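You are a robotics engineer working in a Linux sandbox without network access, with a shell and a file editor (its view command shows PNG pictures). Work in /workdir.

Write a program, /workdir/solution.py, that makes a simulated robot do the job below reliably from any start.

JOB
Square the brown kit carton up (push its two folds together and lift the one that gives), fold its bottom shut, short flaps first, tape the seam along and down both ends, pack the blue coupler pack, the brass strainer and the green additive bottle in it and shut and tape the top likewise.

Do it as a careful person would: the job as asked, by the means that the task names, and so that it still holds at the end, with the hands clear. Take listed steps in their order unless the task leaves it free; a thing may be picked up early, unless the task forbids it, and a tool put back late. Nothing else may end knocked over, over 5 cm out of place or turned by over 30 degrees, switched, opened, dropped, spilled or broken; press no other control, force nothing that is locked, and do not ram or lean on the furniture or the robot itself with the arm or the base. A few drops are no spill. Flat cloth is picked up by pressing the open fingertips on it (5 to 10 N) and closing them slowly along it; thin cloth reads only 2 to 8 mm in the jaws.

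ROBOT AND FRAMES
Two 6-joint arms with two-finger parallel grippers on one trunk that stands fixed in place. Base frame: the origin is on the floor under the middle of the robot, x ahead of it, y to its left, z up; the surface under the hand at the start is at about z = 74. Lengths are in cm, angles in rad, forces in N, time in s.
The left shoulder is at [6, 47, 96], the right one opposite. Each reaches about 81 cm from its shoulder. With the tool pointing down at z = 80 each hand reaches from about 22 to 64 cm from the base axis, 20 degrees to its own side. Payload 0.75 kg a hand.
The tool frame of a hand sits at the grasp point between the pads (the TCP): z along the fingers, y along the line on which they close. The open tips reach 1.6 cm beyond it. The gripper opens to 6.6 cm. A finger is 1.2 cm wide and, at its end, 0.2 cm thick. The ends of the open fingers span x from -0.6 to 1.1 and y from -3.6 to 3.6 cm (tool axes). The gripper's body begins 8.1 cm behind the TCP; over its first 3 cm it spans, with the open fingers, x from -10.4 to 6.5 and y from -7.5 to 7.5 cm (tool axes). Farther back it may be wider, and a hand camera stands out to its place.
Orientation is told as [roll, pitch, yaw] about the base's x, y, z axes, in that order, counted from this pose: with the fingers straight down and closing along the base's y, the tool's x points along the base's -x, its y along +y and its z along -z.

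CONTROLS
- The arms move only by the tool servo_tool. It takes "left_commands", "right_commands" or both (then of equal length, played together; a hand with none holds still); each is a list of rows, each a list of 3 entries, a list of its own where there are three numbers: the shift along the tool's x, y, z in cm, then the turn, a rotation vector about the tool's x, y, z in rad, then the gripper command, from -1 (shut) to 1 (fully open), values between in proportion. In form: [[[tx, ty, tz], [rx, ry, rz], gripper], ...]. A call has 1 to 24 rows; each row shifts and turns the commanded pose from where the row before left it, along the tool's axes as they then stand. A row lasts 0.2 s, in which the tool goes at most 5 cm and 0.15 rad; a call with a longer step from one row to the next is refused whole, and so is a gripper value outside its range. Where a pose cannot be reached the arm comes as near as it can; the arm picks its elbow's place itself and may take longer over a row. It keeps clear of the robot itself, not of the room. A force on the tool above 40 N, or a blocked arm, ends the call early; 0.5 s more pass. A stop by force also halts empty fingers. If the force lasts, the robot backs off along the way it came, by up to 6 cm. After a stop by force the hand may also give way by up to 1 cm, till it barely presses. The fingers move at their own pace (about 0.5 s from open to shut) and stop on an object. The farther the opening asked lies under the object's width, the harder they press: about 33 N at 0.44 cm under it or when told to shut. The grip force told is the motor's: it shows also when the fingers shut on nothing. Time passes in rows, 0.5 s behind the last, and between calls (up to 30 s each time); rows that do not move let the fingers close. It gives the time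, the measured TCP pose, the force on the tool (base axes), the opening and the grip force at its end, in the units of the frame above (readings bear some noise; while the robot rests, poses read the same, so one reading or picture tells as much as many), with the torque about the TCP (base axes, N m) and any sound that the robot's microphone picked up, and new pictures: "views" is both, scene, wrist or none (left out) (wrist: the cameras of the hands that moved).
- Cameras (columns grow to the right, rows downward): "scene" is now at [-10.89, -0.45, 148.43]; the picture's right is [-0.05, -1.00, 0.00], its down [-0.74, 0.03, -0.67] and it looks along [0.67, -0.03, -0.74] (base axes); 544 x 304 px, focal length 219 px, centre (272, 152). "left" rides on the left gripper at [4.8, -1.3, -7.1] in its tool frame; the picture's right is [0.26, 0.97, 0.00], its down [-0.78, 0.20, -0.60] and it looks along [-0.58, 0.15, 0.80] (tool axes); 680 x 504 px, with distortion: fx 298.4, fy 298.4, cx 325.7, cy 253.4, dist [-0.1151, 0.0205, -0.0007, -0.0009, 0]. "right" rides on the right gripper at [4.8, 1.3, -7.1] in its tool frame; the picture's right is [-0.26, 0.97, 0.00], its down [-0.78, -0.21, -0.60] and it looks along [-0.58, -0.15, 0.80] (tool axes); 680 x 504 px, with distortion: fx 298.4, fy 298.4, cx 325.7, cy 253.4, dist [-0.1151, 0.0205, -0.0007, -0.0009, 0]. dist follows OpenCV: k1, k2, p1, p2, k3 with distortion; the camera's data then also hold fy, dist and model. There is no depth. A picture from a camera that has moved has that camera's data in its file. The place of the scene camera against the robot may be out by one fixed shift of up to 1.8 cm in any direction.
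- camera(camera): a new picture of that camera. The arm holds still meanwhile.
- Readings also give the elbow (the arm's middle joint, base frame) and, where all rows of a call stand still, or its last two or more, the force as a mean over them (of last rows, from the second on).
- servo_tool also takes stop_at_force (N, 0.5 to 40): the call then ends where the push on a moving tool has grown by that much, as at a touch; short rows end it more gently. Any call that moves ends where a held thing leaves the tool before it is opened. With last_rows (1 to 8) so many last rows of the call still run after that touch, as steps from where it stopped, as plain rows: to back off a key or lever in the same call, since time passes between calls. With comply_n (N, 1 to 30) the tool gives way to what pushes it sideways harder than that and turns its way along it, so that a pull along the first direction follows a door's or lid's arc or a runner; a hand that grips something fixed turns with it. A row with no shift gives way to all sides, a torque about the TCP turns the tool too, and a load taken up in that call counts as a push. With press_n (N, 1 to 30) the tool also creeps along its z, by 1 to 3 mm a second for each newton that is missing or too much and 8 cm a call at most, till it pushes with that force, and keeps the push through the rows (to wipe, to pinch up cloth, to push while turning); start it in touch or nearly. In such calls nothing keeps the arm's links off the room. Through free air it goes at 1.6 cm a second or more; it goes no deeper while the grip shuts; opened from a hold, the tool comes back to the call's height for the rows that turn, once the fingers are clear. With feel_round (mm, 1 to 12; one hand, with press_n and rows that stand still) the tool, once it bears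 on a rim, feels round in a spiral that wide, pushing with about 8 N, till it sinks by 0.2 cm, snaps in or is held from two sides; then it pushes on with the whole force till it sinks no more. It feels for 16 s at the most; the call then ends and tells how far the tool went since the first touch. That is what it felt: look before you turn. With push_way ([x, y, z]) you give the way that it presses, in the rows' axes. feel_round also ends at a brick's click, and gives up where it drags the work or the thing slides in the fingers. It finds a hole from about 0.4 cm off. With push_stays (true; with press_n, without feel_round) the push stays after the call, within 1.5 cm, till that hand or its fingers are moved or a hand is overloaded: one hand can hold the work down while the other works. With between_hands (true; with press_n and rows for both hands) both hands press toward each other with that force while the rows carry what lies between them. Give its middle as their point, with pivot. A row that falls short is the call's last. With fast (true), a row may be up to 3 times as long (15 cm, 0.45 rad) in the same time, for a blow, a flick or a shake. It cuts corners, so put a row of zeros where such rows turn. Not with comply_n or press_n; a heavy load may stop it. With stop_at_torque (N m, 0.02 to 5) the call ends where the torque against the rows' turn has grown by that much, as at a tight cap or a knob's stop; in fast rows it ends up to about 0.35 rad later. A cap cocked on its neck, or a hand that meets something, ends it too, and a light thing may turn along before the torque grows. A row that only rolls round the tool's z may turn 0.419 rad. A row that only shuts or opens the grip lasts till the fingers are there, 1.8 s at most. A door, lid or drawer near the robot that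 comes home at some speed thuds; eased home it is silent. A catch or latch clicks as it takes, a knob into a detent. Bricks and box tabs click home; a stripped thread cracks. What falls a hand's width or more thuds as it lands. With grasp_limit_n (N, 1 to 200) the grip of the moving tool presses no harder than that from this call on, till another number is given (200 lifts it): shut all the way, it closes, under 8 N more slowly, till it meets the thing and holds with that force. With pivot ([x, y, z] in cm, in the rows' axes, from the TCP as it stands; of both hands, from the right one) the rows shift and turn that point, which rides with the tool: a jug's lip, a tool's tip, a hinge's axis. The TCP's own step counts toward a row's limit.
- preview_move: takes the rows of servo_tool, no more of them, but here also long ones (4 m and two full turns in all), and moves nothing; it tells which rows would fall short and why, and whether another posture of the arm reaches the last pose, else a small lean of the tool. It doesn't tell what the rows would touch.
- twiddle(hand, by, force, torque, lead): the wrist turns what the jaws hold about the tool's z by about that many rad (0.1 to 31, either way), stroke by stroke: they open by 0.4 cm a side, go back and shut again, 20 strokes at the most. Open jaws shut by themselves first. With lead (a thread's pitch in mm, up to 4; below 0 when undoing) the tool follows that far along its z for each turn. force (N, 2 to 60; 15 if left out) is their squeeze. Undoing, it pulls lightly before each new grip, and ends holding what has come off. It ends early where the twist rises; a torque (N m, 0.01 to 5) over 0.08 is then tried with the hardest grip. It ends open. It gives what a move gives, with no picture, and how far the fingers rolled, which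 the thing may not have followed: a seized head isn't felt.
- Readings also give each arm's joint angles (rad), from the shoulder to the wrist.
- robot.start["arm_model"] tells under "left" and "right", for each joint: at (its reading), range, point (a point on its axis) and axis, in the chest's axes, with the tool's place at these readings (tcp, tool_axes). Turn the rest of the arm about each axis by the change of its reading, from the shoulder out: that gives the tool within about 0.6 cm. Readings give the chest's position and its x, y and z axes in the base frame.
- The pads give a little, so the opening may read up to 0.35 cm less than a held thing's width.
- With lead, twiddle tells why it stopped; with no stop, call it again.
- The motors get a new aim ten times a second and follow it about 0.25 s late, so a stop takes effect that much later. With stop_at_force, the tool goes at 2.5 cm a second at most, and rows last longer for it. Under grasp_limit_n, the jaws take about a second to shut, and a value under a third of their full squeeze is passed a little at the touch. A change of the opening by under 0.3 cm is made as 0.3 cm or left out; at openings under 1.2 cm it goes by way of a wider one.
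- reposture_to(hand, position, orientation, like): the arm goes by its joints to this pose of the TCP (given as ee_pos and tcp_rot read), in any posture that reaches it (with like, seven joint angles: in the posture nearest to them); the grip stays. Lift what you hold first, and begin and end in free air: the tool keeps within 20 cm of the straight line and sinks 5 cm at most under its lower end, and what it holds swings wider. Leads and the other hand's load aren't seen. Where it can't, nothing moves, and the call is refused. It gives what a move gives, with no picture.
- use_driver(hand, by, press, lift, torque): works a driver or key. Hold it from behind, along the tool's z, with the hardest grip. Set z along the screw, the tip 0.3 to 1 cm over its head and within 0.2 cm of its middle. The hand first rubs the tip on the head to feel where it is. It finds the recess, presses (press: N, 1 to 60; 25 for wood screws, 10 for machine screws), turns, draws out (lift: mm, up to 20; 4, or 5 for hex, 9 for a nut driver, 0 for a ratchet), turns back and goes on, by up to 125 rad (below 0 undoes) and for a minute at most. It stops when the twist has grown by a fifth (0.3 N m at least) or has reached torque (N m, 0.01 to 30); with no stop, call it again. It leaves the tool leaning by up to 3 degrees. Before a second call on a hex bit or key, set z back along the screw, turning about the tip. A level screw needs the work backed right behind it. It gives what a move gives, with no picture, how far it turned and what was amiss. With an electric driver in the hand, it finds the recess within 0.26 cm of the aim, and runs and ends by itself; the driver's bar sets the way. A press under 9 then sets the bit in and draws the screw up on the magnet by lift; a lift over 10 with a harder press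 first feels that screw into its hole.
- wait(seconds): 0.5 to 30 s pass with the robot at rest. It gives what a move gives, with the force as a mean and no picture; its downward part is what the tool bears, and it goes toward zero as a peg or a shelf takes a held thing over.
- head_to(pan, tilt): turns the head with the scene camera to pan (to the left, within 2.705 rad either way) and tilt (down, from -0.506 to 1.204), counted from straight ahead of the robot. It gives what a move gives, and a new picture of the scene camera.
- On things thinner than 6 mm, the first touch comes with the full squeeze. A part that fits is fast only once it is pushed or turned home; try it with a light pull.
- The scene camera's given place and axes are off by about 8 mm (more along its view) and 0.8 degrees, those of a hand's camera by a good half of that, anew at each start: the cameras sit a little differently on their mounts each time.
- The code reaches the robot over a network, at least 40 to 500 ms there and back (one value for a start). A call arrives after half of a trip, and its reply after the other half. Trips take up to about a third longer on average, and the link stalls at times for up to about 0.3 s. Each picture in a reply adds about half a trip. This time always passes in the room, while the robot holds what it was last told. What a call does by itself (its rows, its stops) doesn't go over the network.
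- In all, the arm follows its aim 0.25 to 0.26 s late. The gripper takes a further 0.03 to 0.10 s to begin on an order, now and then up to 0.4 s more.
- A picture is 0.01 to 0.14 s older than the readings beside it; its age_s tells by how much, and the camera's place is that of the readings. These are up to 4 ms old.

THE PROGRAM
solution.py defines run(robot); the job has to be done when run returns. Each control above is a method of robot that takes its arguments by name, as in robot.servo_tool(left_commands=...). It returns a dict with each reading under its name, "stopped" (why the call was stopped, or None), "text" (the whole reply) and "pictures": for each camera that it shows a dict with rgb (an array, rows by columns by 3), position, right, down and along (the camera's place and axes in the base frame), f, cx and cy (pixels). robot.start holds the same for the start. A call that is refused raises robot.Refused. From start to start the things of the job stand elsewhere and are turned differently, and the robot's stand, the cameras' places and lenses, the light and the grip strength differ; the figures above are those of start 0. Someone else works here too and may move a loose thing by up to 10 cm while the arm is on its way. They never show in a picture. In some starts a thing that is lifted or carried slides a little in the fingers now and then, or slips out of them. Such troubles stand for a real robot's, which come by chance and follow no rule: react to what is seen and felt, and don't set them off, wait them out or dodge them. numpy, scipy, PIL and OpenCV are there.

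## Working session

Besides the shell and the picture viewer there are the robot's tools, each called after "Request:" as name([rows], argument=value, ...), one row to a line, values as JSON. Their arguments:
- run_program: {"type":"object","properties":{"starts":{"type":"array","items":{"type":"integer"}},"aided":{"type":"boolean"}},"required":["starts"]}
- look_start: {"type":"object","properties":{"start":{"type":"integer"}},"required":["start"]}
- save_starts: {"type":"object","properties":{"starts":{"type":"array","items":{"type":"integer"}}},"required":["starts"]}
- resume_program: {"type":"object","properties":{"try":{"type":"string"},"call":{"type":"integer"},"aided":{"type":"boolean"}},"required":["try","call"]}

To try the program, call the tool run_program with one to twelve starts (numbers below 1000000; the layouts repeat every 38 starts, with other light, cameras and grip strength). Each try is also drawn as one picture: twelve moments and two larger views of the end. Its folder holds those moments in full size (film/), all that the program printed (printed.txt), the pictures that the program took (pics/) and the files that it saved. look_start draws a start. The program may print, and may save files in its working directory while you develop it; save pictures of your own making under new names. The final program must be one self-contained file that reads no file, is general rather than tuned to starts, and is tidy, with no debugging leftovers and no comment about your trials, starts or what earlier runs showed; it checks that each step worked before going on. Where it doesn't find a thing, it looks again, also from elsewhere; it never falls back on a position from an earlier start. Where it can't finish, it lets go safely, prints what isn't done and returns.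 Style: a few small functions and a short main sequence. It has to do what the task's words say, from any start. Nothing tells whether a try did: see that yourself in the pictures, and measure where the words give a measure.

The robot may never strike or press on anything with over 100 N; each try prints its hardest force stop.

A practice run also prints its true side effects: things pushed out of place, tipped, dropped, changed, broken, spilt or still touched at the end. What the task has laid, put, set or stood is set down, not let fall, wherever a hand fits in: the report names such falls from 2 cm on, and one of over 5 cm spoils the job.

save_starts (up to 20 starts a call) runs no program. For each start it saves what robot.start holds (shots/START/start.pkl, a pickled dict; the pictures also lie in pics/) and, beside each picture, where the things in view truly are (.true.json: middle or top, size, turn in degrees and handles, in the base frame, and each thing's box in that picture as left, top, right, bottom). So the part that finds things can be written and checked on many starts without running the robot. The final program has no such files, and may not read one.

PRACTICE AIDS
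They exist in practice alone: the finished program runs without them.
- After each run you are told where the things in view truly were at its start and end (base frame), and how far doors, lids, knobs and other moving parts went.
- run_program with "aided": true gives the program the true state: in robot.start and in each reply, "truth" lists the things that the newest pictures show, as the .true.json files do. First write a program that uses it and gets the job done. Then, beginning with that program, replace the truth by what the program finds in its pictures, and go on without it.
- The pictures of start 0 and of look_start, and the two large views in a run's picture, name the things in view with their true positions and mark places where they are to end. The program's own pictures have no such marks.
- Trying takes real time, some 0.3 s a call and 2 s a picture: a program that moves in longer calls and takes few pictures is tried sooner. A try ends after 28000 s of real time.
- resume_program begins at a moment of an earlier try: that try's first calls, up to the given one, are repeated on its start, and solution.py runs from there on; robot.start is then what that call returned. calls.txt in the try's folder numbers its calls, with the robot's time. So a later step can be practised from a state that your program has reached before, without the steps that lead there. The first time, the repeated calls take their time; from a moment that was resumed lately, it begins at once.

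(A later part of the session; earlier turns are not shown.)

```bash
cd /workdir && cp -r dev tmp/dev087 && ./final && cp solution.py tmp/final087.py && sed -n 1,420p solution.py
```

```text
 1642 10651 78284 solution.py
"""Square up a flat carton, shut and tape its bottom, pack three things in it, and shut and tape its top.

Lengths are in cm, angles in rad unless said otherwise, forces in N; frames are 4 x 4 matrices in the base frame.
"""
import itertools
from collections import namedtuple
from contextlib import suppress
from dataclasses import dataclass

import cv2
import numpy as np
from numpy.linalg import inv
from scipy.ndimage import map_coordinates
from scipy.spatial.transform import Rotation

# ---------------------------------------------------------------- frames and arms

TABLE = 74.0
SIDE = {'left': 1.0, 'right': -1.0}
SHOULDER = {hand: np.array([6.0, 47.0 * side, 96.0]) for hand, side in SIDE.items()}
X, Y, Z = np.eye(3)
QUARTER = np.pi / 2
DOWN = np.diag([-1.0, 1.0, -1.0])
UPPER, BEND, FORE, HAND = 30.585, 0.196, 30.0, 19.97
LOW = np.array([-3.05, -1.81, 0.035, -3.05, -1.83, -3.05])
HIGH = np.array([3.05, 1.22, 3.10, 3.05, 2.19, 3.05])


def turn(axis, angle):
    """Rotation matrix about a unit axis."""
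    return cv2.Rodrigues(np.asarray(axis, float) * float(angle))[0]


def rotvec(R):
    return Rotation.from_matrix(R).as_rotvec()


def unit(v):
    return np.asarray(v, float) / np.linalg.norm(v)


def wrap(a, period=2 * np.pi):
    return (a + period / 2) % period - period / 2


def frame(p, R=np.eye(3)):
    T = np.eye(4)
    T[:3, :3], T[:3, 3] = R, p
    return T


def chain(hand, q):
    """The joints' points and axes, and the tool frame, at the joint angles q."""
    s, shoulder = -SIDE[hand], SHOULDER[hand]
    A = turn(Z, s * q[0])
    B = A @ turn(Y, q[1] + q[2])
    C = B @ turn(Z, s * q[3]) @ turn(Y, q[4])
    elbow = shoulder + A @ turn(Y, q[1] + BEND)[:, 2] * UPPER
    wrist = elbow + B[:, 2] * FORE
    return (np.array([shoulder, shoulder, elbow, wrist, wrist, wrist]),
            np.array([s * Z, A[:, 1], A[:, 1], s * B[:, 2], C[:, 1], s * C[:, 2]]),
            frame(wrist + C[:, 2] * HAND, C @ turn(Z, s * q[5])))


def forward(hand, q):
    return chain(hand, q)[2]


def torques(hand, q, loads):
    """Joint torques (N m) of forces (base axes) that act at points of the tool frame."""
    points, axes, T = chain(hand, q)
    return sum((np.cross(T[:3] @ np.r_[at, 1] - points, force) * axes).sum(1) for at, force in loads) / 100


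def own_weight(hand, q):
    points, axes, _ = chain(hand, q)
    elbow, wrist = (points[2:4] - points[0]) @ np.cross(axes[1], Z)
    links = [0, 0.0916 * elbow + 0.0368 * wrist, 0.0368 * (wrist - elbow), 0, 0, 0]
    return torques(hand, q, [([-1.5, 0, -11], -7.84 * Z)]) + links


def postures(hand, T):
    """The two elbow-up joint vectors that give the tool frame T; none if it is too far."""
    s = -SIDE[hand]
    w = T[:3, 3] - HAND * T[:3, 2] - SHOULDER[hand]
    d = np.linalg.norm(w)
    if not 12 < d < UPPER + FORE - 0.1:
        return []
    yaw = np.arctan2(w[1], w[0])
    upper = np.arccos(w[2] / d) - np.arccos((UPPER ** 2 + d * d - FORE ** 2) / (2 * UPPER * d))
    fore = np.arccos(w[2] / d) + np.arccos((FORE ** 2 + d * d - UPPER ** 2) / (2 * FORE * d))
    M = (turn(Z, yaw) @ turn(Y, fore)).T @ T[:3, :3]
    a, b = np.arctan2(M[1, 2], M[0, 2]), np.arccos(np.clip(M[2, 2], -1, 1))
    c = np.arctan2(M[2, 1], -M[2, 0])
    arm = [s * yaw, upper - BEND, fore - upper + BEND]
    return [np.array(arm + [s * a, b, s * c]),
            np.array(arm + [wrap(s * a + np.pi), -b, wrap(s * c + np.pi)])]


def inverse(hand, T, near):
    options = postures(hand, T)
    return min(options, key=lambda q: np.abs(q - near).sum()) if options else None


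def tool(p, along, closing):
    """Tool frame at p with the fingers along one direction, closing nearest to another."""
    z = unit(along)
    y = unit(np.asarray(closing, float) - z * np.dot(closing, z))
    return frame(p, np.column_stack([np.cross(y, z), y, z]))


def blend(A, B, t):
    return frame(A[:3, 3] + t * (B[:3, 3] - A[:3, 3]), A[:3, :3] @ turn(rotvec(A[:3, :3].T @ B[:3, :3]), t))


# ---------------------------------------------------------------- pictures

PLATE_TOP = np.array([[18.3, -55, 84.3], [18.3, 55, 84.3], [0, 55, 84.3], [0, -55, 84.3]])


def carry(T, points):
    return np.asarray(points, float) @ T[:3, :3].T + T[:3, 3]


def scatter(frames, points):
    """Each point carried by its own frame."""
    return np.einsum('nij,nj->ni', frames[:, :3, :3], points) + frames[:, :3, 3]


def nudge(x):
    """Frame from a shift and a rotation vector."""
    return frame(x[:3], turn(x[3:6], 1))


def on_table(x, y, yaw):
    return frame([x, y, TABLE], turn(Z, yaw))


def place_of(T):
    return np.array([T[0, 3], T[1, 3], np.arctan2(T[1, 0], T[0, 0])])


def joint_error(hand, q, cal):
    """True less read joint angles: fixed offsets, and a shoulder that bends under the arm."""
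    return cal[6:12] + cal[12] * own_weight(hand, q) * np.eye(6)[1]


def true_pose(hand, q, cal):
    return forward(hand, q + joint_error(hand, q, cal))


class View:
    """One picture, its lens, and the colour maps that the searches run on."""

    def __init__(self, name, picture, q):
        self.name, self.q, self.rgb = name, q, picture['rgb']
        self.pose = frame(picture['position'], np.array([picture[k] for k in ('right', 'down', 'along')]).T)
        self.tool = np.eye(4) if q is None else forward(name, q)
        self.mount = inv(self.tool) @ self.pose
        self.focal = np.array([picture['f'], picture.get('fy', picture['f'])])
        self.centre = np.array([picture['cx'], picture['cy']]) - 0.5
        self.dist = np.array(picture.get('dist', np.zeros(5)), float)
        smooth = cv2.GaussianBlur(self.rgb.astype(np.float32), (0, 0), 0.8)
        flat = smooth[::4, ::4].reshape(-1, 3)
        white = np.median(flat[flat.min(1) >= np.percentile(flat.min(1), 92)], axis=0)
        if np.ptp(white) > 0.25 * white.max():
            white = np.full(3, white.max())
        self.colour = smooth / white
        if q is None:
            cv2.fillPoly(self.colour, [self.pixels(PLATE_TOP).astype(np.int32)], (0, 0, 0))
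        red, _, blue = self.colour.transpose(2, 0, 1)
        self.bright = self.colour.max(2)
        self.brown = (red - blue) / (red + blue + 0.15)
        self.hue = cv2.cvtColor(cv2.GaussianBlur(self.colour.astype(np.float32), (0, 0), 0.8), cv2.COLOR_RGB2HSV)[..., 0]
        self.vivid = np.ptp(self.colour, axis=2) / (self.bright + 0.2)

    def correct(self, cal):
        """Take the camera's pose from a calibration."""
        c = cal[self.name]
        self.tool = np.eye(4) if self.q is None else true_pose(self.name, self.q, c)
        self.pose = self.tool @ self.mount @ nudge(c)
        return self

    def pixels(self, points):
        d = (np.asarray(points, float) - self.pose[:3, 3]) @ self.pose[:3, :3]
        xy = d[..., :2] / np.maximum(d[..., 2:], 0.1)
        r = np.minimum((xy ** 2).sum(-1, keepdims=True), 4.0)
        k1, k2, p1, p2, _ = self.dist
        skew = np.array([p2, p1])
        return (xy * (1 + k1 * r + k2 * r * r + 2 * (xy @ skew)[..., None]) + r * skew) * self.focal + self.centre

    def rays(self, pixels):
        xy = (np.asarray(pixels, float).reshape(-1, 1, 2) - self.centre) / self.focal
        xy = cv2.undistortPointsIter(xy, np.eye(3), self.dist, None, None, (cv2.TERM_CRITERIA_COUNT, 20, 0))[:, 0]
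        return np.column_stack([xy, np.ones(len(xy))]) @ self.pose[:3, :3].T

    def on_level(self, pixels, z):
        rays = self.rays(pixels)
        return self.pose[:3, 3] + rays * ((z - self.pose[2, 3]) / np.minimum(rays[:, 2:], -1e-3))


def sample(image, pixels):
    return map_coordinates(image, [pixels[..., 1], pixels[..., 0]], order=1, cval=np.nan)


def first_hit(eye, points, frames, halves):
    """Share of the way from the eye to each point at which the first box is met."""
    back = inv(frames)
    start = (back[:, :3, :3] @ eye + back[:, :3, 3])[:, None]
    way = (points - eye) @ back[:, :3, :3].transpose(0, 2, 1) + 1e-9
    a, b = (-halves[:, None] - start) / way, (halves[:, None] - start) / way
    enter, leave = np.minimum(a, b).max(2), np.maximum(a, b).min(2)
    return np.where((enter < leave) & (enter > 0), enter, np.inf).min(0)


def outline(view, frames, halves, step=1.0):
    """Points on the silhouette of a set of boxes: box index, place in the box, pixel, outward normal."""
    eye, found = view.pose[:3, 3], []
    for i, (T, h) in enumerate(zip(frames, halves)):
        c = carry(inv(T), eye)
        for a, s, t in itertools.product(range(3), (-1, 1), (-1, 1)):
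            corner, along = np.roll([0, s, t], a), np.eye(3)[a]
            if h[a] > 0.6 and np.count_nonzero(corner * c > h) == 1:
                p = corner * h + np.linspace(0.4 - h[a], h[a] - 0.4, int(2 * h[a] / step) + 1)[:, None] * along
                out = unit(np.cross(along, p[0] - c))
                out = T[:3, :3] @ out * np.sign(out @ corner)
                found.append((np.full(len(p), i), p, carry(T, p), np.tile(out, (len(p), 1))))
    index, local, world, out = (np.concatenate(v) for v in zip(*found))
    out *= np.linalg.norm(world - eye, axis=1, keepdims=True) / view.focal[0]
    free = (world - eye) @ view.pose[:3, 2] > 2
    for gap in (0.3, 2.0, 5.0):
        free &= np.isinf(first_hit(eye, world + gap * out, frames, halves))
    pixel = view.pixels(world[free])
    tangent = view.pixels(world[free] + 0.01 * np.cross(out[free], world[free] - eye)) - pixel
    normal = tangent[:, ::-1] * [-1, 1] / np.linalg.norm(tangent, axis=1, keepdims=True)
    return index[free], local[free], pixel, normal


def brown_edges(view, pixel, normal, reach):
    """Where brown ends along each normal, and which of these edges are clear."""
    steps = np.arange(-reach - 3, reach + 3.1)
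    line = pixel[:, None] + steps[:, None] * normal[:, None]
    brown, bright = sample(view.brown, line), sample(view.bright, line)
    blue = sample(view.colour[..., 2], line)
    drop = np.nan_to_num(brown[:, :-4] - brown[:, 4:])
    clear = (drop > 0.055) & (brown[:, :-4] > 0.09) & (brown[:, 4:] < 0.11) & (bright[:, 4:] > 0.42)
    score = np.nan_to_num(blue[:, 3:-1] - blue[:, 1:-3])
    best = np.clip((score * clear * (1 - 0.5 * np.abs(steps[2:-2]) / (reach + 1))).argmax(1), 1, score.shape[1] - 2)
    rows = np.arange(len(pixel))
    a, b, c = (score[rows, best + k] for k in (-1, 0, 1))
    offset = steps[best + 2] + np.clip(0.5 * (a - c) / np.minimum(a - 2 * b + c, -1e-6), -0.5, 0.5)
    return pixel + offset[:, None] * normal, clear[rows, best] & (b > 0.03) & (b >= np.maximum(a, c))


def match(view, model, reach, edges=brown_edges):
    index, local, pixel, normal = outline(view, *model)
    seen, good = edges(view, pixel, normal, reach)
    return index[good], local[good], seen[good], normal[good]


def misfit(view, frames, matches):
    index, local, seen, normal = matches
    return ((view.pixels(scatter(frames[index], local)) - seen) * normal).sum(1)


def settle(residual, x, prior, spread, noise, rounds=3, trust=0.15):
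    """Robust Gauss-Newton steps on pixel residuals, with a Gaussian prior."""
    x = np.array(x, float)
    for _ in range(rounds):
        r = residual(x)
        J = np.column_stack([(residual(x + d * 1e-3) - r) * 1e3 for d in np.diag(spread)])
        w = trust / (noise ** 2 + r ** 2)
        x -= spread * np.linalg.solve(J.T @ (J * w[:, None]) + np.eye(len(x)), J.T @ (w * r) + (x - prior) / spread)
    return x


# ---------------------------------------------------------------- the carton's shape

LENGTH, WIDTH, DEPTH, BOARD, FLAP, SLOT = 22.0, 15.0, 10.0, 0.36, 7.6, 0.35
LYING = np.column_stack([X, -Z, Y])


def carton(T, angle=np.pi / 2, bottom=np.zeros(4), top=np.zeros(4)):
    """The twelve boards of the carton. Its frame has x along the seam and z from bottom to top;
    the walls are counted -x, -y, +x, +y, and a flap's angle grows as it is folded in."""
    slant = WIDTH / 2 * np.array([np.cos(angle), -np.sin(angle), 0])
    corners = [s * LENGTH / 2 * X + t * slant for s, t in ((-1, -1), (-1, 1), (1, 1), (1, -1), (-1, -1))]
    frames, halves = [], []
    for i, (a, b) in enumerate(zip(corners, corners[1:])):
        half, height = np.linalg.norm(b - a) / 2, DEPTH / 2 + BOARD * (0.5 + i % 2)
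        R = turn(Z, np.arctan2(b[1] - a[1], b[0] - a[0]))
        wall = T @ frame((a + b) / 2 - R[:, 1] * BOARD / 2, R)
        frames.append(wall)
        halves.append([half, BOARD / 2, height])
        for end, fold in ((-1, bottom[i]), (1, top[i])):
            frames.append(wall @ frame(end * height * Z, turn(X, -end * fold)) @ frame(end * FLAP / 2 * Z))
            halves.append([half - SLOT, BOARD / 2, FLAP / 2])
    return np.array(frames), np.array(halves)


def lying(x, y, yaw, angle):
    """Frame of the carton on its long wall; x, y is the middle of that wall."""
    return frame([x, y, TABLE + BOARD], turn(Z, yaw)) @ frame(WIDTH / 2 * np.array([np.cos(angle), 0, np.sin(angle)]), LYING)


# ---------------------------------------------------------------- motion

FRICTION = np.array([0.003, 0.017, 0.009, 0.003, 0.0055, 0.004])
SAG = np.array([0, 0.0033, 0.0018, 0.013, 0.011, 0])
GIVE = np.array([0.007, 0.004, 0.004, 0.0113, 0.008, 0.09])
TIP = np.array([0.3, 0, 1.6])
HULL = np.array([[x, s * y, z] for s in (-1, 1) for x, y, z in (
    (0.3, 3.6, 1.6), (2.7, 5.7, -4), (-2.7, 5.7, -4), (1.6, 7.5, -8), (-1.6, 7.5, -8), (6.4, 2.2, -8),
    (-10.2, 2.2, -9.8), (-11.2, 2.2, -12), (3, 3, -21), (-3, 3, -21))])
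REST = np.array([0.1, -0.25, 1.85, 0, 1.3, 0])


class Stuck(Exception):
    """A step of the job can't be done."""


class Rig:
    """The robot, with its calibration and with moves to true poses in the base frame."""

    def __init__(self, robot):
        self.robot, self.reply = robot, robot.start
        self.cal = {'scene': np.zeros(6), 'left': np.zeros(13), 'right': np.zeros(13)}
        self.aim = {h: self.read_pose(h) for h in SIDE}
        self.goal = {h: self.joints(h) for h in SIDE}
        self.lead = {h: np.zeros(6) for h in SIDE}
        self.grip = {h: 1.0 for h in SIDE}
        self.push = {h: np.zeros(3) for h in SIDE}
        self.point = {h: TIP for h in SIDE}
        self.load = {h: [] for h in SIDE}
        self.hull = {h: HULL for h in SIDE}
        self.tall = self.shape = self.carton = self.home = self.held = None
        self.kit = {}
        self.heard = ''

    def anchor(self, *hands):
        """Command the present poses outright, so that the commanded poses are known."""
        for hand in hands:
            self.relax(hand)
            q = self.goal[hand] - SAG * own_weight(hand, self.goal[hand])
            T = self.aim[hand] = forward(hand, q)
            try:
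                self.reply = self.robot.reposture_to(hand=hand, position=T[:3, 3].tolist(), like=np.insert(q, 2, 0).tolist(),
                                                     orientation=Rotation.from_matrix(T[:3, :3] @ DOWN).as_euler('xyz').tolist())
            except self.robot.Refused:
                self.aim[hand] = self.read_pose(hand)

    def read_pose(self, hand):
        return frame(self.reply[hand + '_ee_pos'], Rotation.from_euler('xyz', self.reply[hand + '_tcp_rot']).as_matrix() @ DOWN)

    def joints(self, hand):
        return np.delete(self.reply[hand + '_joint angles'], 2)

    def pose(self, hand):
        return true_pose(hand, self.joints(hand), self.cal[hand])

    def target(self, hand):
        return true_pose(hand, self.goal[hand], self.cal[hand])

    def tip(self, hand):
        return carry(self.pose(hand), TIP)

    def lag(self, hand):
        """How far the fingertips, or the point that works in their place, are from where they were sent."""
        return carry(self.pose(hand) - self.target(hand), self.point[hand])

    def views(self):
        return [View(n, p, self.joints(n) if n in SIDE else None).correct(self.cal) for n, p in self.reply['pictures'].items()]

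    def look(self, name):
        picture = self.robot.camera(camera=name)['pictures'][name]
        return View(name, picture, self.joints(name) if name in SIDE else None).correct(self.cal)

    def solve(self, hand, T, near):
        q = inverse(hand, T, near)
        if q is None:
            raise Stuck('the %s hand cannot reach %s' % (hand, T[:3, 3].round(1)))
        return np.clip(q - joint_error(hand, q, self.cal[hand]), LOW, HIGH)

    def track(self, hand, q, stop):
        """Joint vectors on the way to a stop: straight to a frame, or by the joints to a joint vector."""
        if stop.ndim == 1:
            return np.linspace(q, stop, 13)
        start, path = true_pose(hand, q, self.cal[hand]), [q]
        for t in np.linspace(0, 1, 13)[1:]:
            path.append(self.solve(hand, blend(start, stop, t), path[-1]))

    def plan(self, stops, speed):
        """One joint vector a row for each hand; the hands pass their stops together."""
        paths = {h: [self.goal[h]] for h in stops}
        for k in range(max(map(len, stops.values()))):
            for h, s in stops.items():
                paths[h].extend(self.track(h, paths[h][-1], s[min(k, len(s) - 1)])[1:])
        cost = 1e-6
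        for h, path in paths.items():
            T = np.array([forward(h, q) for q in path])
            D = inv(T[:-1]) @ T[1:]
            cost = np.maximum.reduce([cost + np.zeros(len(D)), np.linalg.norm(D[:, :3, 3], axis=1) / (0.2 * speed),
                                      np.linalg.norm(rotvec(D[:, :3, :3]), axis=1) / min(0.11, 0.012 * speed),
                                      np.abs(np.diff(path, axis=0)).max(1) / 0.15])
        clock = np.r_[0, np.cumsum(cost)]
        ticks = np.linspace(0, clock[-1], int(np.ceil(clock[-1])) + 1)[1:]
        return {h: np.column_stack([np.interp(ticks, clock, j) for j in np.transpose(p)]) for h, p in paths.items()}

    def rows(self, hand, path, pushes):
        """Servo rows along a joint path, led by what friction, weight and the wanted push hold back."""
        rows = []
        for q, self.push[hand] in zip(path, pushes):
            step = q - self.goal[hand]
            most = np.minimum(10 * np.abs(step), 1.3 * FRICTION)
            self.lead[hand] = self.lead[hand] + np.clip(np.sign(step) * FRICTION - self.lead[hand], -most, most)
            strain = GIVE * torques(hand, q, [(self.point[hand], self.push[hand])] + self.load[hand]) - SAG * own_weight(hand, q)
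            D = inv(self.aim[hand]) @ forward(hand, np.clip(q + self.lead[hand] + strain, LOW, HIGH))
            shift, spin = D[:3, 3], rotvec(D[:3, :3])
            shift, spin = shift / max(1, np.linalg.norm(shift) / 4.95), spin / max(1, np.linalg.norm(spin) / 0.149)
```

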